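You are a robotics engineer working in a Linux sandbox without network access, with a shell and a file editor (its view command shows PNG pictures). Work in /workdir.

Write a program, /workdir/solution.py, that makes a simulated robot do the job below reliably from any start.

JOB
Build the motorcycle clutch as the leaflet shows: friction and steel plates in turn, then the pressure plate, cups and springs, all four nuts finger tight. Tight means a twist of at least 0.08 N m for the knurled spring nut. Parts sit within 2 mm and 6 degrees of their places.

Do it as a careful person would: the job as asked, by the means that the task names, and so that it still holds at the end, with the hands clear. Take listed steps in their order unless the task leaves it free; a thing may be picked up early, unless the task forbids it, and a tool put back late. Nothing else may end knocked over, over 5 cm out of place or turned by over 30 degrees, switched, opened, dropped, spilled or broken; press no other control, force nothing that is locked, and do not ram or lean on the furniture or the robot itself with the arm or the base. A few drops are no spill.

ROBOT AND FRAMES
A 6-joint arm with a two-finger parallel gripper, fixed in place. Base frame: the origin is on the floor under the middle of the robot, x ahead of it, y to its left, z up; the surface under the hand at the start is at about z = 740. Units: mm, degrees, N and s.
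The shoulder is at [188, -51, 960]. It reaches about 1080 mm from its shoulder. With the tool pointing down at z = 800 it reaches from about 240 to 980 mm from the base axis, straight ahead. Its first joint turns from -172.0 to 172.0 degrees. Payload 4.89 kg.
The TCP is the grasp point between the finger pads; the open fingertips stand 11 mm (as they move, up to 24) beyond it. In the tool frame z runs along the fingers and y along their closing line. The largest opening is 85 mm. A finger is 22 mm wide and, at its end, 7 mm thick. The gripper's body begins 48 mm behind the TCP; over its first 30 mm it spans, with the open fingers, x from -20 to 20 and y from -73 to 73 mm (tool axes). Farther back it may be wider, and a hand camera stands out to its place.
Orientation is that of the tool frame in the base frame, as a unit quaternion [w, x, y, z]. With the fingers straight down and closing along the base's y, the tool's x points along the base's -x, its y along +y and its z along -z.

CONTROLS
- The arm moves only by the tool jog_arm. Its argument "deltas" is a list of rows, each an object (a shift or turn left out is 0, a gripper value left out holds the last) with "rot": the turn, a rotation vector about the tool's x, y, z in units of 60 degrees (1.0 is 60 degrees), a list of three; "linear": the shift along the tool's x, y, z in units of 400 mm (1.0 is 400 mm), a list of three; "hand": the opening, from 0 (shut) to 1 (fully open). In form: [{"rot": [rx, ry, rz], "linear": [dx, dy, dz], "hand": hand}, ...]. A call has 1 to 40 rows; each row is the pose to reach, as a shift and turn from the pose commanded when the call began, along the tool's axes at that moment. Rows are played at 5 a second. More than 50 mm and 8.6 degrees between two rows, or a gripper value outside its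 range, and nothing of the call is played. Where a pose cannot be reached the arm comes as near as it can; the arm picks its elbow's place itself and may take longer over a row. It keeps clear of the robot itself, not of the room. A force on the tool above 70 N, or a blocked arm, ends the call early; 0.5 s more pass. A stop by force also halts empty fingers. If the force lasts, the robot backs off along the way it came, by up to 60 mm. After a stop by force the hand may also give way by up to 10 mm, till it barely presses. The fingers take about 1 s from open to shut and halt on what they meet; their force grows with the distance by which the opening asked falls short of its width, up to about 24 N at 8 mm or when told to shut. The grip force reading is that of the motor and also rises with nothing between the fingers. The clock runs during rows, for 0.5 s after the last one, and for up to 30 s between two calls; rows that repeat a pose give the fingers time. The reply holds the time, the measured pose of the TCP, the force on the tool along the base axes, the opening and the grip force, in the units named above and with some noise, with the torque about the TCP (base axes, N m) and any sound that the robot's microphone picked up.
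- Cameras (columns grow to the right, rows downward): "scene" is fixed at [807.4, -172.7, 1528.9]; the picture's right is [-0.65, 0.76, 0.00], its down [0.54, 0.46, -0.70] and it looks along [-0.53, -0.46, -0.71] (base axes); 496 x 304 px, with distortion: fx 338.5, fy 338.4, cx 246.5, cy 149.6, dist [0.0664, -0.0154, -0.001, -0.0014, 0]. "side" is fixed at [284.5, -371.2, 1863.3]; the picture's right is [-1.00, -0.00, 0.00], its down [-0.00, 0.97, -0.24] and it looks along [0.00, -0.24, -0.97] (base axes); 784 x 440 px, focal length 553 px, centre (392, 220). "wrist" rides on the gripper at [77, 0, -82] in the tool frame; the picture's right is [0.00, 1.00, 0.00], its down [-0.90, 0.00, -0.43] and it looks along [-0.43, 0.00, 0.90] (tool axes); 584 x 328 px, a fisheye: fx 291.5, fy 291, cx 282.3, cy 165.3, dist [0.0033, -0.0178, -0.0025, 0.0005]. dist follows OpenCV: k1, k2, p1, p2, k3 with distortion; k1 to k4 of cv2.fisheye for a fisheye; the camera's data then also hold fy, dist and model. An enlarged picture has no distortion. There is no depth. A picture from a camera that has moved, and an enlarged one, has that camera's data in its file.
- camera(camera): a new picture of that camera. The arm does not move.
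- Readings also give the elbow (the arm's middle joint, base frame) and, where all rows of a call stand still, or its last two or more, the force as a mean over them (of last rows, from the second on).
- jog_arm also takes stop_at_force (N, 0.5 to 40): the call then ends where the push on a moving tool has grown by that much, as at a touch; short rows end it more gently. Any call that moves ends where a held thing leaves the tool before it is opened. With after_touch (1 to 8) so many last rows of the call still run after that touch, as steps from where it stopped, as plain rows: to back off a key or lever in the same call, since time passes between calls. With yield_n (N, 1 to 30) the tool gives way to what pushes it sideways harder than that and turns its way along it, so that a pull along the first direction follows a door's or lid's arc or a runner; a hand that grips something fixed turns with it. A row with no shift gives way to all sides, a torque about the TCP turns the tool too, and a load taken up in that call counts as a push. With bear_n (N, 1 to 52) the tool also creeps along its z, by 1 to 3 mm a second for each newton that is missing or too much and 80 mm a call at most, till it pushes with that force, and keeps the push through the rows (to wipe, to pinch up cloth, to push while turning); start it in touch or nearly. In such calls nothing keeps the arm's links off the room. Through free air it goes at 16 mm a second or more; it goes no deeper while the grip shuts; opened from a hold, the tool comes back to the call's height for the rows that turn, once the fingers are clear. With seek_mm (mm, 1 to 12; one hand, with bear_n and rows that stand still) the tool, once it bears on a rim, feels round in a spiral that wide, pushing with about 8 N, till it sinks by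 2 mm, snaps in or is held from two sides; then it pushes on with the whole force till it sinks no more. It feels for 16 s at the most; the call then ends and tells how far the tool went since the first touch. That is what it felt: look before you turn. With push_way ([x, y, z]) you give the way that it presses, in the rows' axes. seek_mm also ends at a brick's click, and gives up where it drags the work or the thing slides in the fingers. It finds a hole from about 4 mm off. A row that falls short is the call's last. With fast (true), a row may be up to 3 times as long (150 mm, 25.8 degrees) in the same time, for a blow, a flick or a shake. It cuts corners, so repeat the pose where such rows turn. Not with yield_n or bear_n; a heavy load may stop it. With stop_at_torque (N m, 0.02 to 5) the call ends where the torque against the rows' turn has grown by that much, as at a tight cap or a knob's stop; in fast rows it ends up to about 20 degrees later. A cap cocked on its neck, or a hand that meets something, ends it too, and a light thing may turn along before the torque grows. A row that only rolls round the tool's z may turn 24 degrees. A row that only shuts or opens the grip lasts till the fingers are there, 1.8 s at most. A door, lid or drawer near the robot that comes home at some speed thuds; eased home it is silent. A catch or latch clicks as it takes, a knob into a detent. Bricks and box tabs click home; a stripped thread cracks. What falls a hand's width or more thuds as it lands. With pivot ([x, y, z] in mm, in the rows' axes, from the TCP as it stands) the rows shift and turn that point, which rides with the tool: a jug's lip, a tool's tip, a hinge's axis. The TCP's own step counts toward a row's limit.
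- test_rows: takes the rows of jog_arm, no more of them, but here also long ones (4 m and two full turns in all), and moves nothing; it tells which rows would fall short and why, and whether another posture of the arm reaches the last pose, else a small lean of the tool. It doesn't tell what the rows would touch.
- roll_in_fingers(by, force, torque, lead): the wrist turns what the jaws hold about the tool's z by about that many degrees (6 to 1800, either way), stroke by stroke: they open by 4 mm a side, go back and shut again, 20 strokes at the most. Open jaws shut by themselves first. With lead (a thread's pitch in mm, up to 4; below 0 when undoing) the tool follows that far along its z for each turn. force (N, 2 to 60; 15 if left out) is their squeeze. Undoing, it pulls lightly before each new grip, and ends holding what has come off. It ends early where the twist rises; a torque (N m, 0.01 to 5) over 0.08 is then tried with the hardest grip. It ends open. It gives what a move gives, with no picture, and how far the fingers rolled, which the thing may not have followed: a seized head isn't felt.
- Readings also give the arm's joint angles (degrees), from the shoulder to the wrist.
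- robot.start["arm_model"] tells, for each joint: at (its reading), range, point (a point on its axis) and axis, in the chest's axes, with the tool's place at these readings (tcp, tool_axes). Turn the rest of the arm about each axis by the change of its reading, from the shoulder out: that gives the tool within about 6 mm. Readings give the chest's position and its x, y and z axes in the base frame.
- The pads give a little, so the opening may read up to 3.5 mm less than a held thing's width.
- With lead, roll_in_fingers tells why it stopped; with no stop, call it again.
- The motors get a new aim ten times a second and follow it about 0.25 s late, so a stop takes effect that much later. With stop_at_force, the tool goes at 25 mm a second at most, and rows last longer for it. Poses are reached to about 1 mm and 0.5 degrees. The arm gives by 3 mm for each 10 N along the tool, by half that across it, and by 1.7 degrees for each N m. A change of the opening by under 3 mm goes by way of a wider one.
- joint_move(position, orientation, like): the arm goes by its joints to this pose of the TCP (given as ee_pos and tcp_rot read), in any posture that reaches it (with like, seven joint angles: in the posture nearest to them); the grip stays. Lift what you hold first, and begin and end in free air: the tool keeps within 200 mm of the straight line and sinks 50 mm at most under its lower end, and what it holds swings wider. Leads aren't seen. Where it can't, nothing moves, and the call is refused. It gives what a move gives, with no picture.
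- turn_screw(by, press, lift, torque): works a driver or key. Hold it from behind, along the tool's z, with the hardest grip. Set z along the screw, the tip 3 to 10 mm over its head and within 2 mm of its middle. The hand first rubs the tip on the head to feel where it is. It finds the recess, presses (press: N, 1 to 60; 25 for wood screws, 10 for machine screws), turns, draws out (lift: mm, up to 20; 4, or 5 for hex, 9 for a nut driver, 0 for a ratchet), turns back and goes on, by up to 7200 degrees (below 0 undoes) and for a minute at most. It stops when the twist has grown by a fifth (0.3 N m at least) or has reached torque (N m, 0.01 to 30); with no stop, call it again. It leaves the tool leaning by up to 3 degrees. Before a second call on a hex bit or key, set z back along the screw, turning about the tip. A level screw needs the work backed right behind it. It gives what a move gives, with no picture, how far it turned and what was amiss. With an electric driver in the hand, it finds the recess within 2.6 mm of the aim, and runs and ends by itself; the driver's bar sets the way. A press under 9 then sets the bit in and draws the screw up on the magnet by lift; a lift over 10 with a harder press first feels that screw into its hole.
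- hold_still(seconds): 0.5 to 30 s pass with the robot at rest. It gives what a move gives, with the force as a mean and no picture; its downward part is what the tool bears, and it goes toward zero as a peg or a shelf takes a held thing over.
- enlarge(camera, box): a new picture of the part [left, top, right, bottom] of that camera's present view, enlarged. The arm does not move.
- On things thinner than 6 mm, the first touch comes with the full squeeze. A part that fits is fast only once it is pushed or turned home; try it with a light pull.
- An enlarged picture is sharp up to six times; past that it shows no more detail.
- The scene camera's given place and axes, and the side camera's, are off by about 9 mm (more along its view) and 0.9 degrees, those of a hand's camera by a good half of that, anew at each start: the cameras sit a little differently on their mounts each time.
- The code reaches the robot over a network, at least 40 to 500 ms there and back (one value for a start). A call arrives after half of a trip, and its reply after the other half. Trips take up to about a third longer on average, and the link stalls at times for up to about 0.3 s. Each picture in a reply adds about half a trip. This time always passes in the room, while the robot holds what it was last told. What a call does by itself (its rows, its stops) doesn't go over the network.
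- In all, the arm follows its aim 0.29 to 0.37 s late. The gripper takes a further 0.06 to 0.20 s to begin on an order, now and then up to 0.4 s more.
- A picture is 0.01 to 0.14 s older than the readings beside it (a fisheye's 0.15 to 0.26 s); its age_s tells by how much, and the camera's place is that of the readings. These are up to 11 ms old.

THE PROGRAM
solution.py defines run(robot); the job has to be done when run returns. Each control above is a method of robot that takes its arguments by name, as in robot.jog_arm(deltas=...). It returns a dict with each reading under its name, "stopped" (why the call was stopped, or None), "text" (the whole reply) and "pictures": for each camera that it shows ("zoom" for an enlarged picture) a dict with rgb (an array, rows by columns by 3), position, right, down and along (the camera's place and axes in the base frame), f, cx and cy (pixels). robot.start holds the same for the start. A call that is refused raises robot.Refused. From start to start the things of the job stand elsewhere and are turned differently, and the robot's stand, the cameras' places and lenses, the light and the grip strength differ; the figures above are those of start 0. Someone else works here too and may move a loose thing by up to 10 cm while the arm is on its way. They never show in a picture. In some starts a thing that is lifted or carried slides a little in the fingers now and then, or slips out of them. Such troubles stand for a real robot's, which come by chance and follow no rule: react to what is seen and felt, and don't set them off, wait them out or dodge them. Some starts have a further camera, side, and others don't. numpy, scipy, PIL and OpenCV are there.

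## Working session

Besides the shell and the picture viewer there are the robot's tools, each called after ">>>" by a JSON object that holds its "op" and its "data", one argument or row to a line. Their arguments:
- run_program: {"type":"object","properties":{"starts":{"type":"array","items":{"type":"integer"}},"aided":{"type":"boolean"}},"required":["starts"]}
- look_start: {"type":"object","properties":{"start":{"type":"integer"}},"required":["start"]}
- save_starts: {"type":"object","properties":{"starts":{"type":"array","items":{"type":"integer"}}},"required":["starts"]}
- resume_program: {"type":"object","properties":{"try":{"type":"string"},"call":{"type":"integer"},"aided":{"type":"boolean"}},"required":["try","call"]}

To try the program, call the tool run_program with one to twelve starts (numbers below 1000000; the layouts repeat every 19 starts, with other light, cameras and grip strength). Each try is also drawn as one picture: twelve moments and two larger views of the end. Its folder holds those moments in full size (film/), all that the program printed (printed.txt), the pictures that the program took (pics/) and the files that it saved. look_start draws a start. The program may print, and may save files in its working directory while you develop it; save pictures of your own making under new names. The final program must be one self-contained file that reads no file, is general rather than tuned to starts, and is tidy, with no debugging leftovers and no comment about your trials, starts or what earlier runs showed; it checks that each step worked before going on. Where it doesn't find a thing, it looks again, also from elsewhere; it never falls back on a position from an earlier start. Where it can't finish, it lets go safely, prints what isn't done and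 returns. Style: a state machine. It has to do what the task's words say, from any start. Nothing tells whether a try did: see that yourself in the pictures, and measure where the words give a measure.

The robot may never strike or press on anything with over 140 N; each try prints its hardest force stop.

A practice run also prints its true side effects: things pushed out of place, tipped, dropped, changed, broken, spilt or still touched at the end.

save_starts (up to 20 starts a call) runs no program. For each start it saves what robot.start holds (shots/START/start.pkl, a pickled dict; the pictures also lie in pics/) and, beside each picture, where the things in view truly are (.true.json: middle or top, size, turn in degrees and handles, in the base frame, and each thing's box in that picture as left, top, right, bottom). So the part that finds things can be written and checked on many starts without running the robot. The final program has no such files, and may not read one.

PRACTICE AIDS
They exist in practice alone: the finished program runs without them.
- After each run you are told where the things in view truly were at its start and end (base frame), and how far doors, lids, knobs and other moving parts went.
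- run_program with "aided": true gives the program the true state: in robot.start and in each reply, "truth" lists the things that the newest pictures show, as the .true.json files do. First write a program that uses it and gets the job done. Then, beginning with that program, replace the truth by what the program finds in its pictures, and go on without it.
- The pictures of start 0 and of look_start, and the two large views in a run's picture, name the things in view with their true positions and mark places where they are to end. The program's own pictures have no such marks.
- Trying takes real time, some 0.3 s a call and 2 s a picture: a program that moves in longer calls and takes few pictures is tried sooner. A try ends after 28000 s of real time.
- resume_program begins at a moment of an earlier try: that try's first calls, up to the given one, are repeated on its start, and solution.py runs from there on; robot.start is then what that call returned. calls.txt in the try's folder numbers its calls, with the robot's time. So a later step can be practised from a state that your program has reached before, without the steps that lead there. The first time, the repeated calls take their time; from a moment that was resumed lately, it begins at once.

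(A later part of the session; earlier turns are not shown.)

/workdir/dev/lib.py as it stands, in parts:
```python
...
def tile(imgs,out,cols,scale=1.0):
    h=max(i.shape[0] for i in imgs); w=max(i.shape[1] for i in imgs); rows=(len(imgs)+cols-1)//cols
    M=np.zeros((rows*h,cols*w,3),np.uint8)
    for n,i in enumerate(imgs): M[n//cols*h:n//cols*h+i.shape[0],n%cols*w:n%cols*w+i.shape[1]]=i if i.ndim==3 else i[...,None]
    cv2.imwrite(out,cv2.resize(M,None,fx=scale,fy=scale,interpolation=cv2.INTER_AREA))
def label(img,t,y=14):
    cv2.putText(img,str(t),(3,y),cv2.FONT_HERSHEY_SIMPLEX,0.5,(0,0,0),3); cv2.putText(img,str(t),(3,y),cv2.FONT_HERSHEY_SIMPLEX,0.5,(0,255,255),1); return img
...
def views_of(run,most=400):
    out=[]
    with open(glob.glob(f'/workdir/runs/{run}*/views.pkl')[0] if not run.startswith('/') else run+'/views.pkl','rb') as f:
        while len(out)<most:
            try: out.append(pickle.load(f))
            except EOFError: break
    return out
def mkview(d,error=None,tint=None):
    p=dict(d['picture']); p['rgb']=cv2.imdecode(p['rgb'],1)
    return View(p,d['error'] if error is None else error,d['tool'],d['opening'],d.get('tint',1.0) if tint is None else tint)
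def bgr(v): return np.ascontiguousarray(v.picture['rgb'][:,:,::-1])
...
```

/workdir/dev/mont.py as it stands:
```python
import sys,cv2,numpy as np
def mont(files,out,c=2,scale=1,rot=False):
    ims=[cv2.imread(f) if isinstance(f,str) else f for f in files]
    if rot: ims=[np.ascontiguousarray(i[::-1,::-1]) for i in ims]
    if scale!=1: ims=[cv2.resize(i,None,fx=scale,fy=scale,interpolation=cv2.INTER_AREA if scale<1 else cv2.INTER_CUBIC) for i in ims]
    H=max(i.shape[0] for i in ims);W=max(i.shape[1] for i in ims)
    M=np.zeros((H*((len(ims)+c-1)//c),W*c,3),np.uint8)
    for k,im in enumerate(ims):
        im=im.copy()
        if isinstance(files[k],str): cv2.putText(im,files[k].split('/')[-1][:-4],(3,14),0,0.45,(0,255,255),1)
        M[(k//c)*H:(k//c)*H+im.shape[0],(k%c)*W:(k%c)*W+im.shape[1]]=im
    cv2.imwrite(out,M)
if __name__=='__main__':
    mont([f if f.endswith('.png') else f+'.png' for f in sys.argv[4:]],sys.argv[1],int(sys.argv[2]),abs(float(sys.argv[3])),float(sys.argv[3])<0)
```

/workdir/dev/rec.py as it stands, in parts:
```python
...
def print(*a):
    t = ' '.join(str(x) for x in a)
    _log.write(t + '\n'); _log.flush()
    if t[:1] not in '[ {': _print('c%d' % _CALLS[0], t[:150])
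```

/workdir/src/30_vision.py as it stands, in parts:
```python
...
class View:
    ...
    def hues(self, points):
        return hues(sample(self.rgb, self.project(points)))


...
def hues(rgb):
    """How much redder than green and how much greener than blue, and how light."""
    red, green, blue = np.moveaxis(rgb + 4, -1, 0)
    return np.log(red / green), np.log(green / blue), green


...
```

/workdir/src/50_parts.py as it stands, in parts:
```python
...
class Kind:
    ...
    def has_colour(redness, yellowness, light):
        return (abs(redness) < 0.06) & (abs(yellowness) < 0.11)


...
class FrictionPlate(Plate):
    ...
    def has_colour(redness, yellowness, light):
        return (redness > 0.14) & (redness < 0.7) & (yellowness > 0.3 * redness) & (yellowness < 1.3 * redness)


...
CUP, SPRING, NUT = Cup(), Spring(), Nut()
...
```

```bash
cd /workdir; cat dev/rec.py dev/lib.py dev/inj2.py dev/mk.sh dev/ed.py dev/sv.py dev/t17.py dev/t26.py; ls; ls runs tries 2>/dev/null | head -80
```

```text
# ---- development recorder (not part of the final program)
import pickle as _pickle, time as _time, os as _os
_LOG = []; _TAG = ['']; _TRUTH = [None]; _CALLS = [0]; _JOB = [None]
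def desc(f): return '(%.1f %.1f %.1f y%.1f t%.1f)' % (*f[:3, 3], yaw_of(f), tilt_of(f))
np.set_printoptions(precision=2, suppress=True, linewidth=220)
_picture = Arm.picture
def _rec_picture(self, point, radius):
    v = _picture(self, point, radius)
    p = dict(v.picture); p['rgb'] = cv2.imencode('.png', np.asarray(p['rgb']))[1]
    J = _JOB[0]
    with open('views.pkl', 'ab') as f:
        _pickle.dump(dict(picture=p, error=self.mount_error, tool=v.tool, opening=v.opening, point=np.array(point), radius=radius, tint=self.tint,
                          tag=_TAG[0], t=self.reply['time_s'], n=len(_LOG), truth=_TRUTH[0], state=_freeze(J)), f)
    v.n = len(_LOG); _LOG.append(1)
    return v
Arm.picture = _rec_picture
def _fp(p): return None if p is None else dict({k: v for k, v in vars(p).items() if k not in ('kind', 'view', 'last_seen')}, kind=p.kind.name)
def _freeze(J):
    B = J.bench
    if B is None: return None
    plain = lambda o: {k: v for k, v in vars(o).items() if isinstance(v, (int, float, np.ndarray, type(None), np.floating, np.integer)) and k not in ('shell', 'corners')}
    return dict(bench=plain(B), loose=[_fp(p) for p in B.loose], seated=[_fp(p) for p in B.seated], rails=B.rails, vacated=B.vacated[:],
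                job=plain(J), part=_fp(J.part), grip=None if J.grip is None else dict(vars(J.grip)))
def _tp(d):
    if d is None: return None
    K = {k.name: k for k in (FRICTION, STEEL, PRESSURE, CUP, SPRING, NUT)}
    p = Part(K[d['kind']], d['frame']); vars(p).update({k: v for k, v in d.items() if k != 'kind'}); return p
def _thaw(J, S):
    J.bench = Bench(S['bench']['frame']); vars(J.bench).update(S['bench'])
    J.bench.loose = [_tp(d) for d in S['loose']]; J.bench.seated = [_tp(d) for d in S['seated']]; J.bench.rails = S['rails']; J.bench.vacated = S['vacated']
    vars(J).update(S['job']); J.part = _tp(S['part'])
    if J.part is not None: J.part = next((p for p in J.bench.loose if np.allclose(p.frame, J.part.frame)), J.part)
    if S['grip']: J.grip = Grip.__new__(Grip); vars(J.grip).update(S['grip'])
class _Cap(BaseException): pass
_CAP = 1300; _WALL = 6000; _T0 = _time.time()
class _Counted:
    def __init__(self, robot): self.robot = robot; self.start = robot.start; self.Refused = robot.Refused
    def __getattr__(self, name):
        f = getattr(self.robot, name)
        def call(**k):
            _CALLS[0] += 1
            if _CALLS[0] > _CAP or _time.time() - _T0 > _WALL: raise _Cap()
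            r = f(**k)
            if r.get('truth') is not None: _TRUTH[0] = r['truth']
            with open('trace.txt', 'a') as t:
                t.write('%d %s %s %s\n' % (_CALLS[0], _TAG[0], name, ' '.join('%s=%s' % (q, r.get(q)) for q in ('time_s', 'ee_pos', 'contact_force', 'ft_torque', 'grip_width', 'stopped') if r.get(q) is not None)))
            return r
        return call
_fit = fit_pose
def fit_pose(views, model, start, sigma):
    f, a = _fit(views, model, start, sigma)
    import sys
    who = sys._getframe(1).f_code.co_name
    if who not in ('confirm', 'seen_in', 'calibrate'):
        print('    fit', who, 'v%s' % getattr(views[-1], 'n', '?'), 'd', f[:3, 3] - start[:3, 3], turn_vector(f[:3, :3] @ start[:3, :3].T).round(1), 'a%.2f' % a)
    return f, a
def _wrap_state(name):
    f = getattr(Job, name)
    def state(self):
        _TAG[1:] = [_TAG[0]]; _TAG[0] = name; A = self.arm; B = self.bench
        with open('states.pkl', 'ab') as o:
            _pickle.dump(dict(call=_CALLS[0], name=name, S=_freeze(self), lens={k: (np.zeros(np.shape(v), np.uint8) if k == 'rgb' else v) for k, v in A.lens.items()} if name == 'find_basket' or not _os.path.exists('lens.ok') else None,
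                              arm=dict(aim=A.aim, opening=A.opening, mounts=A.mounts, mount_error=A.mount_error, tint=A.tint)), o)
        open('lens.ok', 'w').close()
        info = ''
        if name == 'inspect': info = '#%d %s %s' % (len(B.seated), self.part.kind.name, desc(inverse(B.frame) @ self.part.frame))
        if name == 'pick': info = 'lean %.0f sq %d open %.1f low %d' % (180 - tilt_of(self.part.frame @ self.grip.tool), self.grip.square, self.grip.opening, self.grip.low)
        if name == 'choose' and _TAG[1] == 'survey': info = ' '.join('%s%s' % (p.kind.name[:3], apply(inverse(B.frame), p.middle)[:2].round().astype(int).tolist()) for p in B.loose)
        if name != 'choose' or info: print('[c%d t%.0f] %s %s' % (_CALLS[0], A.reply['time_s'], name, info))
        if _STOP and _STOP(self, name): return None
        return f(self)
    state.__name__ = name
    setattr(Job, name, state)
_STOP = None; _RESUME = None
for _n in [n for n in vars(Job) if n in ('find_basket calibrate survey search choose inspect pick carry set_aside insert tighten check recover retreat review give_up rub_home grip_nut_again').split()]: _wrap_state(_n)
def run(robot):
    robot = _Counted(robot)
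    if _RESUME:
        folder, call, first = _RESUME
        with open('/workdir/runs/%s/states.pkl' % folder, 'rb') as o:
            all_ = []
            while True:
                try: all_.append(_pickle.load(o))
                except EOFError: break
        d = [d for d in all_ if d['call'] == call and (first is None or d['name'] == first)][0]
        robot.start = dict(robot.start, pictures={'wrist': all_[0]['lens']})
        J = Job(robot); _thaw(J, d['S']); vars(J.arm).update(d['arm']); _CALLS[0] = call
        J.find_basket = getattr(J, d['name'])
    else:
        J = Job(robot)
    _JOB[0] = J
    try: J.run()
    except _Cap: print('CAPPED')
    print('END t%.0f seated %d cpu %.0f wall %.0f' % (J.arm.reply['time_s'], len(J.bench.seated) if J.bench else -1, _time.process_time(), _time.time() - _T0))

_SUMMARY = []
_print = print
_log = open('log.txt', 'w')
def print(*a):
    t = ' '.join(str(x) for x in a)
    _log.write(t + '\n'); _log.flush()
    if t[:1] not in '[ {': _print('c%d' % _CALLS[0], t[:150])
import glob,sys,json,pickle
sys.path.insert(0,'/workdir/dev')
for f in sorted(glob.glob('/workdir/src/[0-9]*.py')): exec(compile(open(f).read(),f,'exec'))
from mont import mont
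np.set_printoptions(precision=2,suppress=True,linewidth=220)
def truth(i):
    T={}
    for c in ['scene','wrist','side']:
        for v in json.load(open(f'/workdir/shots/{i}/pics/000_{c}.true.json')).values():
            if isinstance(v,list):
                for x in v: T[(x['name'],tuple(x['centre']))]=x
    return list(T.values())
def true_basket(i):
    f=[x for x in truth(i) if x['name']=='friction plate'][0]; return np.array(f['centre'])+rot_z(f['yaw']+180)@[-190,-163,-15]
def load(p): return pickle.load(open(p,'rb'))
def qpose(p,q): return pose(p,Rotation.from_quat([q[1],q[2],q[3],q[0]]).as_matrix())
def draw(view,edges,img=None,col=(0,255,255),k=1):
    if img is None: img=cv2.resize(np.ascontiguousarray(view.picture['rgb'][:,:,::-1]),None,fx=k,fy=k,interpolation=cv2.INTER_CUBIC)
    for p in view.project(edges[:,:3]):
        if np.all(np.isfinite(p)) and abs(p).max()<5000: cv2.circle(img,tuple(int(round(x*16)) for x in (p+0.5)*k-0.5),12,col,-1,cv2.LINE_AA,4)
    return img
def tile(imgs,out,cols,scale=1.0):
    h=max(i.shape[0] for i in imgs); w=max(i.shape[1] for i in imgs); rows=(len(imgs)+cols-1)//cols
    M=np.zeros((rows*h,cols*w,3),np.uint8)
    for n,i in enumerate(imgs): M[n//cols*h:n//cols*h+i.shape[0],n%cols*w:n%cols*w+i.shape[1]]=i if i.ndim==3 else i[...,None]
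    cv2.imwrite(out,cv2.resize(M,None,fx=scale,fy=scale,interpolation=cv2.INTER_AREA))
def label(img,t,y=14):
    cv2.putText(img,str(t),(3,y),cv2.FONT_HERSHEY_SIMPLEX,0.5,(0,0,0),3); cv2.putText(img,str(t),(3,y),cv2.FONT_HERSHEY_SIMPLEX,0.5,(0,255,255),1); return img
def desc(f): return '(%.1f %.1f %.1f y%.1f t%.1f)'%(*f[:3,3],yaw_of(f),tilt_of(f))
def views_of(run,most=400):
    out=[]
    with open(glob.glob(f'/workdir/runs/{run}*/views.pkl')[0] if not run.startswith('/') else run+'/views.pkl','rb') as f:
        while len(out)<most:
            try: out.append(pickle.load(f))
            except EOFError: break
    return out
def mkview(d,error=None,tint=None):
    p=dict(d['picture']); p['rgb']=cv2.imdecode(p['rgb'],1)
    return View(p,d['error'] if error is None else error,d['tool'],d['opening'],d.get('tint',1.0) if tint is None else tint)
def bgr(v): return np.ascontiguousarray(v.picture['rgb'][:,:,::-1])
def states_of(run):
    out=[]
    with open(glob.glob(f'/workdir/runs/{run}*/states.pkl')[0],'rb') as f:
        while True:
            try: out.append(pickle.load(f))
            except EOFError: return out
def trace_of(run):
    import re
    T={}
    for l in open(glob.glob(f'/workdir/runs/{run}*/trace.txt')[0]):
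        m=re.search(r'ee_pos=(\[.*?\])',l)
        if m: T[int(l.split()[0])]=np.array(eval(m.group(1)))
    return T
KK={k.name:k for k in (FRICTION,STEEL,PRESSURE,CUP,SPRING,NUT)}
# forced drops: the fingers open at a random row of the carry
_CAP = 2200; _WALL = 5400
_rng = np.random.default_rng()
_P = {Plate: 0.2, PressurePlate: 0.4, Round: 0.5}
_dropped_at = {}
_play = Job.play
def _drop_play(self, frames, opening=None):
    n = len(self.bench.seated) if self.bench else -1
    frames = list(frames)
    if _TAG[0] == 'carry' and self.held is not None and n not in _dropped_at and len(frames) > 3 and span(frames[0][:3, 3], frames[-1][:3, 3]) > 15:
        p = [v for k, v in _P.items() if isinstance(self.part.kind, k)][0]
        _dropped_at[n] = _rng.random() < p
        if _dropped_at[n]:
            k = int(_rng.integers(0, len(frames) - 1)); A = self.arm; back = inverse(A.aim); rows = []
            for i, f in enumerate(frames[:min(k + 3, 40)]):
                s = back @ f
                rows.append({'linear': (s[:3, 3] / 400).tolist(), 'rot': (turn_vector(s[:3, :3]) / 60).tolist(), 'hand': 0 if i < k else (self.grip.width + 4) / 85})
            A._call(A.robot.jog_arm, deltas=rows); A.aim = A.tool
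            A.set_fingers(self.grip.width + 4); A.set_fingers(0)
            print('DROP #%d %s at %s' % (n, self.part.kind.name, desc(inverse(self.bench.frame) @ frames[min(k + 1, len(frames) - 1)] @ self.held)))
            raise Trouble('slipped (forced)')
    return _play(self, frames, opening)
Job.play = _drop_play
#!/bin/bash
# usage: mk.sh ['extra python']
cd /workdir; cat src/[0-9]*.py dev/rec.py > solution.py; echo "$1" >> solution.py; python3 -c "import ast;ast.parse(open('solution.py').read())"
def sub(path, *pairs):
    path='/workdir/src/'+path+'.py' if '/' not in path else path
    s=open(path).read()
    for a,b in pairs:
        assert s.count(a)==1,(path,a,s.count(a))
        s=s.replace(a,b)
    open(path,'w').write(s)
# show views: sv.py run n1 n2 ... [-c cols] ; draws the state's models
from lib import *
import argparse
ap=argparse.ArgumentParser(); ap.add_argument('run'); ap.add_argument('n',nargs='+',type=int); ap.add_argument('-c',type=int,default=2); ap.add_argument('-s',type=float,default=1); ap.add_argument('-m',action='store_true'); ap.add_argument('-o',default='/workdir/v/a.png')
a=ap.parse_args(); D=views_of(a.run); K={k.name:k for k in (FRICTION,STEEL,PRESSURE,CUP,SPRING,NUT)}
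ims=[]
for n in a.n:
    d=D[n]; v=mkview(d); im=bgr(v).copy()
    if a.m and d['state']:
        for p in d['state']['loose']:
            draw(v,moved(p['frame'],facing_edges(v,K[p['kind']],p['frame'])),im)
        h=d['state']['job'].get('held')
        if h is not None:
            f=v.tool@h; draw(v,moved(f,facing_edges(v,K[d['state']['part']['kind']],f)),im,(255,0,255))
    ims.append(label(im,'%d %s t%.0f'%(d['n'],d['tag'],d['t'])))
tile(ims,a.o,a.c,a.s)
from lib import *
import time
def tp(d):
    p=Part(KK[d['kind']],d['frame']); return p
def thaw(S):
    B=Bench(S['bench']['frame']); vars(B).update(S['bench']); B.loose=[tp(d) for d in S['loose']]; B.seated=[tp(d) for d in S['seated']]; B.rails=S['rails']; B.vacated=S['vacated']; return B
if __name__=='__main__':
    S=states_of('014_start0')
    s=[s for s in S if s['name']=='inspect'][-3]; B=thaw(s['S'])
    print(desc(B.frame),[(p.kind.name,p.middle.round(),desc(inverse(B.frame)@p.frame)) for p in B.loose])
    s0=[s for s in S if s['name']=='choose'][0]; print([desc(inverse(B.frame)@d['frame']) for d in s0['S']['loose'] if d['kind']=='nut'])
    p=B.loose[0]
    for lean in (-48,-35,-20,-10,0,10,20,35,48):
        F=np.array([p.frame@c@pinch(lean,3.5,18.4) for c in p.kind.contacts()])
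        print(lean,reach_margin(F).max().round(),np.minimum(reach_margin(F),reach_margin([shifted(f,45*UP) for f in F])).max().round(),arm_coordinates(F[reach_margin(F).argmax()]).round())
    print(pickle.load(open('/workdir/shots/0/start.pkl','rb'))['arm_model'])
from lib import *
for run in sys.argv[1:]:
    D=views_of(run); print('==',run)
    for d in D:
        S=d['state']
        if d['tag']!='check' or len(S['seated'])<7 or len(S['seated'])>16: continue
        v=mkview(d); F=S['bench']['frame']; n=len(S['seated'])
        b,ab=fit_pose([v],BASKET,F,[1,1,1,.3,.3,.5])
        f,a=fit_pose([v],PRESSURE,F@pose(PACK_Z*UP),[1,1,.3,.3,.3,2]); o=inverse(F)@f
        line_='%2d lid %5.1f %5.1f y%4.1f |'%(n,o[0,3],o[1,3],yaw_of(o))
        for st in STUDS:
            c,a=fit_pose([v],CUP,F@pose(st+SEAT_Z[CUP]*UP),[1,1,.3,.5,.5,.1]); o=(inverse(F)@c)[:3,3]-st
            line_+=' %5.1f %5.1f a%.1f |'%(o[0],o[1],a) if a>0.45 and CUP.colour(v,c)>0.4 else '                  |'
        print(line_)
    T=D[-1]['truth']
dev
pics
runs
shots
solution.py
src
start0
v
runs:
002_start0
003_start0
004_start0
005_start0
006_start0
007_start0
008_start0
009_start0
010_start19
010_start21
010_start25
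010_start26
011_start13
011_start16
011_start5
012_start13
013_start13
014_start0
014_start13
014_start16
014_start5
014_start6
015_start13
015_start5
016_start0
016_start13
016_start16
016_start6
017_start1
017_start2
017_start3
017_start4
017_start7
017_start8
018_start10
018_start11
018_start12
018_start9
019_start0
019_start12
019_start14
019_start15
019_start17
019_start18
020_start20
020_start22
020_start23
020_start24
```

```bash
cd /workdir/dev; cat inj3.py; cat > t27.py <<'EOF'
from lib import *
for run in ('020_start20','020_start22'):
    D=views_of(run); print(run,len(D))
    for d in D:
        if d['tag'].startswith(('fall','end')): print(d['n'],d['tag'],d['radius'],d['point'].round(), len(d['state']['loose']))
    print([x for x in (D[-1]['truth'] or []) if 'plate' not in x['name']][:4])
EOF
python3 t27.py; grep -h "slipped" ../runs/01[4-8]*/log.txt | sort | uniq -c
```

```text
# data run: every small part is dropped on the way to the basket, and photographed
_rng = np.random.default_rng()
def _data(self):
    B, A = self.bench, self.arm
    todo = sorted([p for p in B.loose if isinstance(p.kind, Round)], key=lambda p: span(p.middle, B.at(0, 0)))
    for n, part in enumerate(todo):
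        try:
            _TAG[0] = 'inspect'; self.part = part; self.held = None
            view = self.look(part.middle, 230)
            p = confirm(view, part.kind, part.frame, part.kind.sigma)
            if p is None: continue
            part.frame, part.view = p.frame, view
            self.grip = plan_grip(B, part, A.aim, lambda g: g.square)
            if self.grip is None: continue
            _TAG[0] = 'pick'; self.pick()
            h = (45, 90)[n % 2]; row = (42, 20)[n // 2 % 2]
            up = shifted(A.aim, h * UP); self.play(straight(A.aim, up, 20))
            way = B.at(_rng.choice([-130, 130]), _rng.uniform(60, 160)) - up[:3, 3]; way[2] = 0
            if span(part.middle, B.at(0, 140)) > 130: way = B.at(0, 150) - up[:3, 3]; way[2] = 0
            frames = straight(up, shifted(up, way), row); k = max(0, len(frames) // 2 - 1); back = inverse(A.aim); rows = []
            if B.room(np.array(frames)).min() < -45: frames = [up] * 3; k = 0
            for i, f in enumerate(frames[:k + 3]):
                s = back @ f
                rows.append({'linear': (s[:3, 3] / 400).tolist(), 'rot': [0, 0, 0], 'hand': 0 if i < k else (self.grip.width + 4) / 85})
            A._call(A.robot.jog_arm, deltas=rows); A.aim = A.tool; A.set_fingers(self.grip.width + 4)
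            at = (frames[min(k + 1, len(frames) - 1)] @ self.held); self.held = None; part.frame = at
            print('   DROP %s h%d row%d at %s' % (part.kind.name, h, row, desc(inverse(B.frame) @ at)))
            _TAG[0] = 'fall %d %d' % (h, row)
            spot = np.r_[at[:2, 3], B.z + 20]
            self.look(spot, 260); self.look(spot, 220, attempt=1)
        except Trouble as t:
            print('   trouble', t); self.held = None
    _TAG[0] = 'end'
    for x, y in SURVEY_SPOTS: self.look(B.at(x, y), 330)
Job.choose = _data
020_start20 65
23 fall 45 20 inf [ 224. -552.  760.] 19
24 fall 45 20 inf [ 224. -552.  760.] 19
27 fall 90 20 inf [ 277. -550.  760.] 18
28 fall 90 20 inf [ 277. -550.  760.] 18
31 fall 45 42 inf [ 242. -464.  760.] 17
32 fall 45 42 inf [ 242. -464.  760.] 17
35 fall 90 42 inf [ 189. -497.  760.] 16
36 fall 90 42 inf [ 189. -497.  760.] 16
39 fall 45 20 inf [ 140. -477.  760.] 15
40 fall 45 20 inf [ 140. -477.  760.] 15
43 fall 90 20 inf [ 312. -437.  760.] 14
44 fall 90 20 inf [ 312. -437.  760.] 14
47 fall 45 42 inf [ 155. -475.  760.] 13
48 fall 45 42 inf [ 155. -475.  760.] 13
51 fall 90 42 inf [ 155. -436.  760.] 12
52 fall 90 42 inf [ 155. -436.  760.] 12
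55 fall 45 20 inf [ 345. -429.  760.] 11
56 fall 45 20 inf [ 345. -429.  760.] 11
59 end inf [ 255. -620.  740.] 11
60 end inf [ 555. -630.  740.] 11
61 end inf [ 575. -420.  740.] 11
62 end inf [ 255. -400.  740.] 11
63 end inf [ -45. -420.  740.] 11
64 end inf [ -45. -630.  740.] 11
[{'name': 'spring cup', 'centre': [233.0, -487.0, 750.0], 'size': [26.0, 26.0, 20.0], 'yaw': -145.0, 'tilt': 0, 'foot_top_z': [740.0, 760.0]}, {'name': 'clutch spring', 'centre': [340.0, -575.0, 755.0], 'size': [16.0, 16.0, 30.0], 'yaw': -47.0, 'tilt': 0, 'foot_top_z': [740.0, 770.0]}, {'name': 'spring cup', 'centre': [228.0, -431.0, 750.0], 'size': [26.0, 26.0, 20.0], 'yaw': 125.0, 'tilt': 0, 'foot_top_z': [740.0, 760.0]}, {'name': 'clutch spring', 'centre': [237.0, -373.0, 748.0], 'size': [16.0, 16.0, 30.0], 'yaw': -61.0, 'tilt': 90, 'foot_top_z': [737.0, 759.0]}]
020_start22 65
22 fall 90 42 inf [ 226. -555.  760.] 18
23 fall 90 42 inf [ 226. -555.  760.] 18
26 fall 45 20 inf [ 324. -732.  760.] 17
27 fall 45 20 inf [ 324. -732.  760.] 17
30 fall 90 20 inf [ 214. -528.  760.] 16
31 fall 90 20 inf [ 214. -528.  760.] 16
35 fall 90 42 inf [ 353. -521.  760.] 15
36 fall 90 42 inf [ 353. -521.  760.] 15
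41 fall 90 20 inf [ 368. -511.  760.] 14
42 fall 90 20 inf [ 368. -511.  760.] 14
45 fall 45 42 inf [ 361. -482.  760.] 13
46 fall 45 42 inf [ 361. -482.  760.] 13
49 fall 90 42 inf [ 337. -487.  760.] 12
50 fall 90 42 inf [ 337. -487.  760.] 12
53 fall 45 20 inf [ 287. -471.  760.] 11
54 fall 45 20 inf [ 287. -471.  760.] 11
57 fall 90 20 inf [ 287. -440.  760.] 10
58 fall 90 20 inf [ 287. -440.  760.] 10
59 end inf [ 255. -670.  740.] 10
60 end inf [ 555. -680.  740.] 10
61 end inf [ 575. -470.  740.] 10
62 end inf [ 255. -450.  740.] 10
63 end inf [ -45. -470.  740.] 10
64 end inf [ -45. -680.  740.] 10
[{'name': 'spring cup', 'centre': [205.0, -508.0, 750.0], 'size': [26.0, 26.0, 20.0], 'yaw': -122.0, 'tilt': 180, 'foot_top_z': [740.0, 760.0]}, {'name': 'clutch spring', 'centre': [168.0, -641.0, 755.0], 'size': [16.0, 16.0, 30.0], 'yaw': -31.0, 'tilt': 0, 'foot_top_z': [740.0, 770.0]}, {'name': 'spring cup', 'centre': [225.0, -486.0, 750.0], 'size': [26.0, 26.0, 20.0], 'yaw': 155.0, 'tilt': 0, 'foot_top_z': [740.0, 760.0]}, {'name': 'clutch spring', 'centre': [359.0, -563.0, 748.0], 'size': [16.0, 16.0, 30.0], 'yaw': 129.0, 'tilt': 90, 'foot_top_z': [739.0, 757.0]}]
      4 carry: the cup slipped out
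      1 carry: the steel plate slipped out
      1 set_aside: the cup slipped out
```

```bash
cd /workdir/dev; python3 sv.py 020_start20 55 56 -c 2 -s 1; python3 sv.py 019_start14 104 122 -c 2 -s 1 -o /workdir/v/b.png; python3 - <<'EOF'
from lib import *
for run in ('020_start20','020_start22','020_start23','020_start24'):
    D=views_of(run)
    print(run,[(x['name'][-6:],x['tilt']) for x in D[-1]['truth'] if 'plate' not in x['name'] and 'tilt' in x], D[-1]['picture']['f'], mkview(D[-1]).rgb.shape)
EOF
grep -B6 -A6 "slipped" ../runs/01[4-8]*/log.txt | cut -c1-220 | head -120
```

```text
020_start20 [('ng cup', 0), ('spring', 0), ('ng cup', 0), ('spring', 90), ('ng cup', 144), ('spring', 90), ('ng cup', 0), ('spring', 90)] 399.7 (584, 584, 3)
020_start22 [('ng cup', 180), ('spring', 0), ('ng cup', 0), ('spring', 90), ('ng cup', 180), ('spring', 90), ('ng cup', 0), ('spring', 90)] 399.5 (584, 584, 3)
020_start23 [('ng cup', 0), ('spring', 93), ('ng cup', 81), ('spring', 90), ('ng cup', 180), ('spring', 90), ('ng cup', 82), ('spring', 90)] 399.7 (584, 584, 3)
020_start24 [('ng cup', 0), ('spring', 90), ('ng cup', 180), ('spring', 0), ('ng cup', 147), ('spring', 102), ('ng cup', 67), ('spring', 0)] 399.0 (584, 584, 3)
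../runs/017_start4/log.txt-    fit see_held v103 d [ 0.21  0.02 -0.12] [-0.1 -0.1 -0. ] a0.83
../runs/017_start4/log.txt-   lowered True [-0.28  0.55  0.51] [-0.6  0.4  1.7]
../runs/017_start4/log.txt-[c489 t887] inspect #8 cup (0.0 160.0 0.0 y0.0 t0.0)
../runs/017_start4/log.txt-[c492 t891] pick lean 10 sq 0 open 38.0 low 0
../runs/017_start4/log.txt-    fit pick v105 d [-0.05  0.17  0.53] [ 0.1 -0.1 -0. ] a0.90
../runs/017_start4/log.txt-[c497 t913] carry 
../runs/017_start4/log.txt:carry: the cup slipped out
../runs/017_start4/log.txt-[c499 t916] recover 
../runs/017_start4/log.txt-[c499 t916] search 
../runs/017_start4/log.txt-[c501 t918] inspect #8 cup (-83.1 26.5 7.6 y-24.5 t78.8)
../runs/017_start4/log.txt-inspect: no grip fits the cup
../runs/017_start4/log.txt-[c503 t932] recover 
../runs/017_start4/log.txt-[c503 t932] inspect #8 cup (-74.6 142.7 0.0 y0.1 t0.1)
--
../runs/017_start4/log.txt-    fit see_held v244 d [0.04 0.01 0.07] [-0.1  0.   0. ] a0.88
../runs/017_start4/log.txt-   lowered True [0.19 0.39 0.06] [-0.5  0.5  2. ]
../runs/017_start4/log.txt-[c1157 t2472] inspect #8 cup (0.0 130.0 0.0 y0.0 t0.0)
../runs/017_start4/log.txt-[c1160 t2476] pick lean 10 sq 0 open 38.0 low 0
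../runs/017_start4/log.txt-    fit pick v246 d [ 0.02 -0.11  0.25] [-0.3 -0.4 -0. ] a0.80
../runs/017_start4/log.txt-[c1165 t2503] carry 
../runs/017_start4/log.txt:carry: the cup slipped out
../runs/017_start4/log.txt-[c1167 t2506] recover 
../runs/017_start4/log.txt-[c1167 t2506] search 
../runs/017_start4/log.txt-[c1169 t2507] inspect #8 cup (-3.5 125.6 0.1 y0.1 t0.1)
../runs/017_start4/log.txt-[c1171 t2524] pick lean 10 sq 0 open 38.0 low 0
../runs/017_start4/log.txt-    fit pick v249 d [0.17 0.06 0.31] [-0.2 -0.1 -0. ] a0.85
../runs/017_start4/log.txt-[c1176 t2545] carry 
--
../runs/017_start7/log.txt-    fit see_held v37 d [0.01 0.02 0.02] [-0.1  0.1 -0. ] a0.95
../runs/017_start7/log.txt-   lowered True [-1.01  0.26  0.73] [0.5 1.  3. ]
../runs/017_start7/log.txt-[c121 t214] inspect #3 steel plate (-189.8 -6.6 13.9 y-2.0 t0.3)
../runs/017_start7/log.txt-[c124 t219] pick lean 0 sq 1 open 28.4 low 0
../runs/017_start7/log.txt-    fit pick v39 d [0.21 0.02 0.46] [-0.1 -0.3  0.1] a0.84
../runs/017_start7/log.txt-[c129 t230] carry 
../runs/017_start7/log.txt:carry: the steel plate slipped out
../runs/017_start7/log.txt-[c131 t233] recover 
../runs/017_start7/log.txt-[c131 t233] search 
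../runs/017_start7/log.txt-[c133 t235] inspect #3 steel plate (-189.8 0.5 13.5 y-47.1 t0.4)
../runs/017_start7/log.txt-[c135 t245] pick lean 0 sq 1 open 28.4 low 0
../runs/017_start7/log.txt-    fit pick v42 d [-0.08 -0.11  0.55] [ 0.2 -0.3  0. ] a0.81
../runs/017_start7/log.txt-[c141 t257] carry 
--
../runs/017_start7/log.txt-[c1845 t3998] recover 
../runs/017_start7/log.txt-[c1845 t3998] inspect #8 cup (-38.6 301.7 10.6 y-172.6 t82.3)
../runs/017_start7/log.txt-[c1847 t4004] inspect #8 cup (-65.9 139.0 0.1 y-45.1 t0.1)
../runs/017_start7/log.txt-[c1849 t4008] pick lean 10 sq 0 open 38.0 low 0
../runs/017_start7/log.txt-    fit pick v380 d [ 0.21 -0.18  0.56] [-0.1  0.  -0. ] a0.76
../runs/017_start7/log.txt-[c1856 t4046] carry 
../runs/017_start7/log.txt:carry: the cup slipped out
../runs/017_start7/log.txt-[c1858 t4050] recover 
../runs/017_start7/log.txt-[c1858 t4050] search 
../runs/017_start7/log.txt-[c1860 t4051] inspect #8 cup (35.1 80.6 10.2 y-109.2 t81.3)
../runs/017_start7/log.txt-inspect: no grip fits the cup
../runs/017_start7/log.txt-[c1862 t4064] recover 
../runs/017_start7/log.txt-[c1862 t4064] inspect #8 cup (21.0 122.6 20.1 y-113.5 t177.9)
--
../runs/017_start7/log.txt-    fit see_held v417 d [ 0.09 -0.11 -0.16] [ 0.3 -0.   0. ] a0.78
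../runs/017_start7/log.txt-   lowered True [ 0.28 -0.49  0.72] [0.6 0.2 0.8]
../runs/017_start7/log.txt-[c2015 t4456] inspect #8 cup (-60.0 130.0 0.0 y-45.0 t0.0)
../runs/017_start7/log.txt-[c2018 t4460] pick lean 10 sq 0 open 38.0 low 0
../runs/017_start7/log.txt-    fit pick v419 d [ 0.01 -0.25  0.46] [ 0.1 -0.1 -0. ] a0.79
../runs/017_start7/log.txt-[c2025 t4486] carry 
../runs/017_start7/log.txt:carry: the cup slipped out
../runs/017_start7/log.txt-[c2027 t4489] recover 
../runs/017_start7/log.txt-[c2027 t4489] search 
../runs/017_start7/log.txt-[c2029 t4491] inspect #8 cup (9.0 51.8 69.7 y71.6 t80.2)
../runs/017_start7/log.txt-[c2031 t4504] inspect #8 cup (-19.0 25.4 78.7 y-142.0 t179.5)
../runs/017_start7/log.txt-[c2033 t4508] pick lean 45 sq 0 open 32.2 low 0
../runs/017_start7/log.txt-    fit pick v423 d [-0.53 -2.11  0.92] [0.1 0.1 0. ] a0.26
--
../runs/017_start8/log.txt-    fit see_held v651 d [0.06 0.35 0.02] [-0.8 -0.3 -0.1] a0.72
../runs/017_start8/log.txt-    fit see_held v651 d [-0.98  0.16  0.59] [-0.4 -1.9 -0. ] a0.74
../runs/017_start8/log.txt-    fit see_held v651 d [-0.48  0.69  0.36] [-1.8 -1.  -0.1] a0.74
../runs/017_start8/log.txt-[c3422 t6942] set_aside 
../runs/017_start8/log.txt-    fit see_held v652 d [ 0.1  -0.1  -0.03] [0.2 0.1 0. ] a0.84
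../runs/017_start8/log.txt-   lowered False [-0.48  0.98  5.66] [0.1 0.6 0.9]
../runs/017_start8/log.txt:set_aside: the cup slipped out
../runs/017_start8/log.txt-[c3432 t6958] recover 
../runs/017_start8/log.txt-[c3432 t6958] search 
../runs/017_start8/log.txt-[c3435 t6961] inspect #8 cup (-49.1 73.8 9.4 y-62.9 t83.6)
../runs/017_start8/log.txt-inspect: no grip fits the cup
../runs/017_start8/log.txt-[c3437 t6977] recover 
../runs/017_start8/log.txt-[c3437 t6977] inspect #8 cup (54.2 58.8 10.9 y-0.1 t86.0)
```

View /workdir/v/a.png

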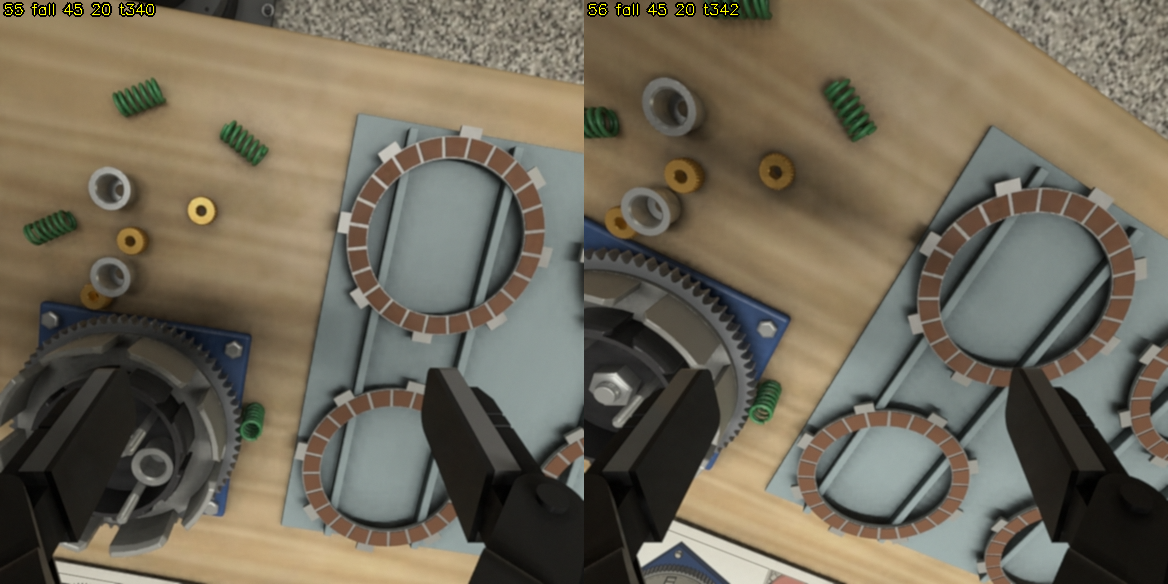

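View /workdir/v/b.png

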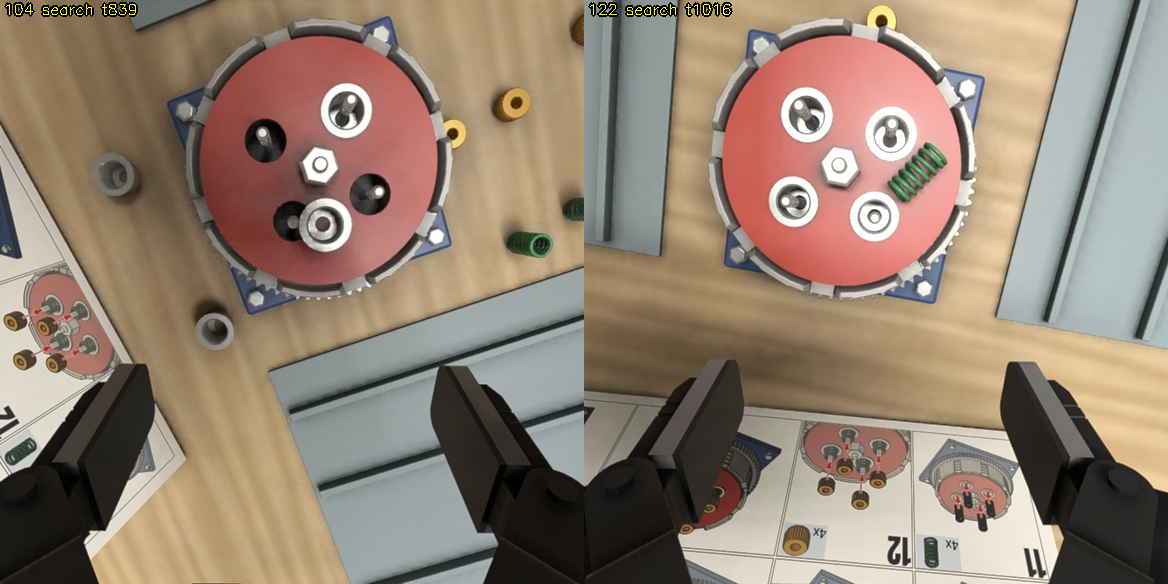

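```bash
cd /workdir/dev; cat > t28.py <<'EOF'
from lib import *
ims=[]
def cupc(r,y,l): return (r>-0.045)&(r<0.1)&(r+y<0.17)&(y>-0.15)
for run,n in (('020_start20',56),('020_start22',58),('020_start23',57),('020_start24',57),('019_start14',104),('019_start14',122),('019_start17',90),('019_start12',94),('019_start18',108),('019_start0',91),('018_start9',100),('018_start10',100)):
    d=views_of(run,n+1)[n]; v=mkview(d); h=hues(v.rgb)
    im=(bgr(v)*0.5).astype(np.uint8)
    im[cupc(*h)]=(255,255,255); im[SPRING.has_colour(*h)]=(0,255,0); im[NUT.has_colour(*h)]=(0,200,255); im[v.free==0]=(60,0,60)
    ims.append(label(im,run))
tile(ims,'/workdir/v/a.png',4,0.7)
EOF
python3 t28.py
```

```text
(no output)
```

View /workdir/v/a.png

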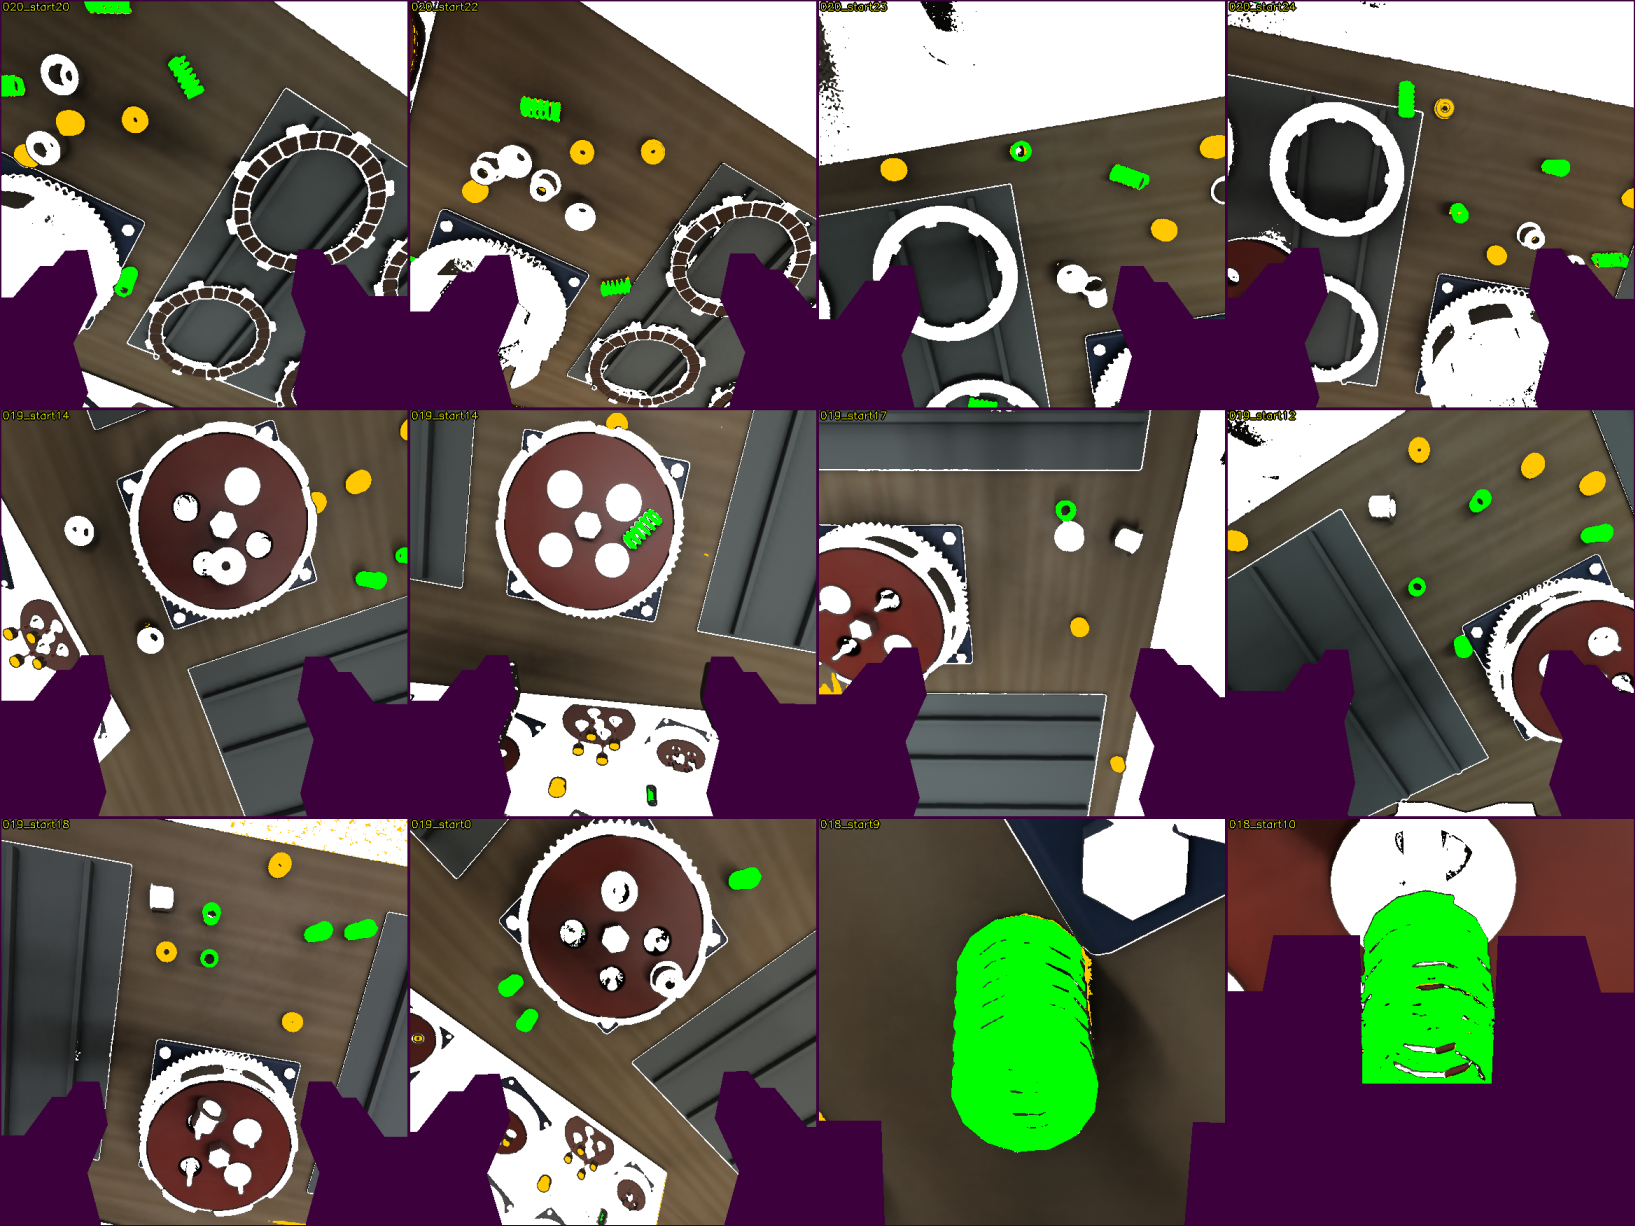

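```bash
cd /workdir/dev; cat > t28.py <<'EOF'
from lib import *
from scipy.ndimage import median_filter
ims=[]
for run,n,(x,y) in (('020_start20',56,(70,150)),('020_start22',58,(160,260)),('020_start23',57,(370,400)),('020_start24',57,(440,350)),('019_start14',104,(200,250)),('019_start17',90,(400,180)),('019_start18',108,(290,430)),('019_start0',91,(330,170))):
    d=views_of(run,n+1)[n]; v=mkview(d); r,ye,l=hues(v.rgb)
    s=r+ye
    small=cv2.resize(s,(73,73),interpolation=cv2.INTER_AREA); bg=cv2.resize(median_filter(small,15),s.shape)
    x=np.clip(x,110,474); y=np.clip(y,110,474); w=np.s_[y-110:y+110,x-110:x+110]
    a=bgr(v)[w]; b=cv2.applyColorMap(np.clip(s[w]*255,0,255).astype(np.uint8),cv2.COLORMAP_TURBO)
    c=(np.clip((0.6*np.maximum(bg,0.3)-s)/0.1*0.5+0.5,0,1)*(r>-0.045)*(ye>-0.15)*255).astype(np.uint8)[w]
    ims+= [label(a.copy(),run),label(b,'%.2f'%np.median(bg[w])),cv2.cvtColor(c,cv2.COLOR_GRAY2BGR)]
tile(ims,'/workdir/v/a.png',6,1.2)
EOF
python3 t28.py
```

```text
(no output)
```

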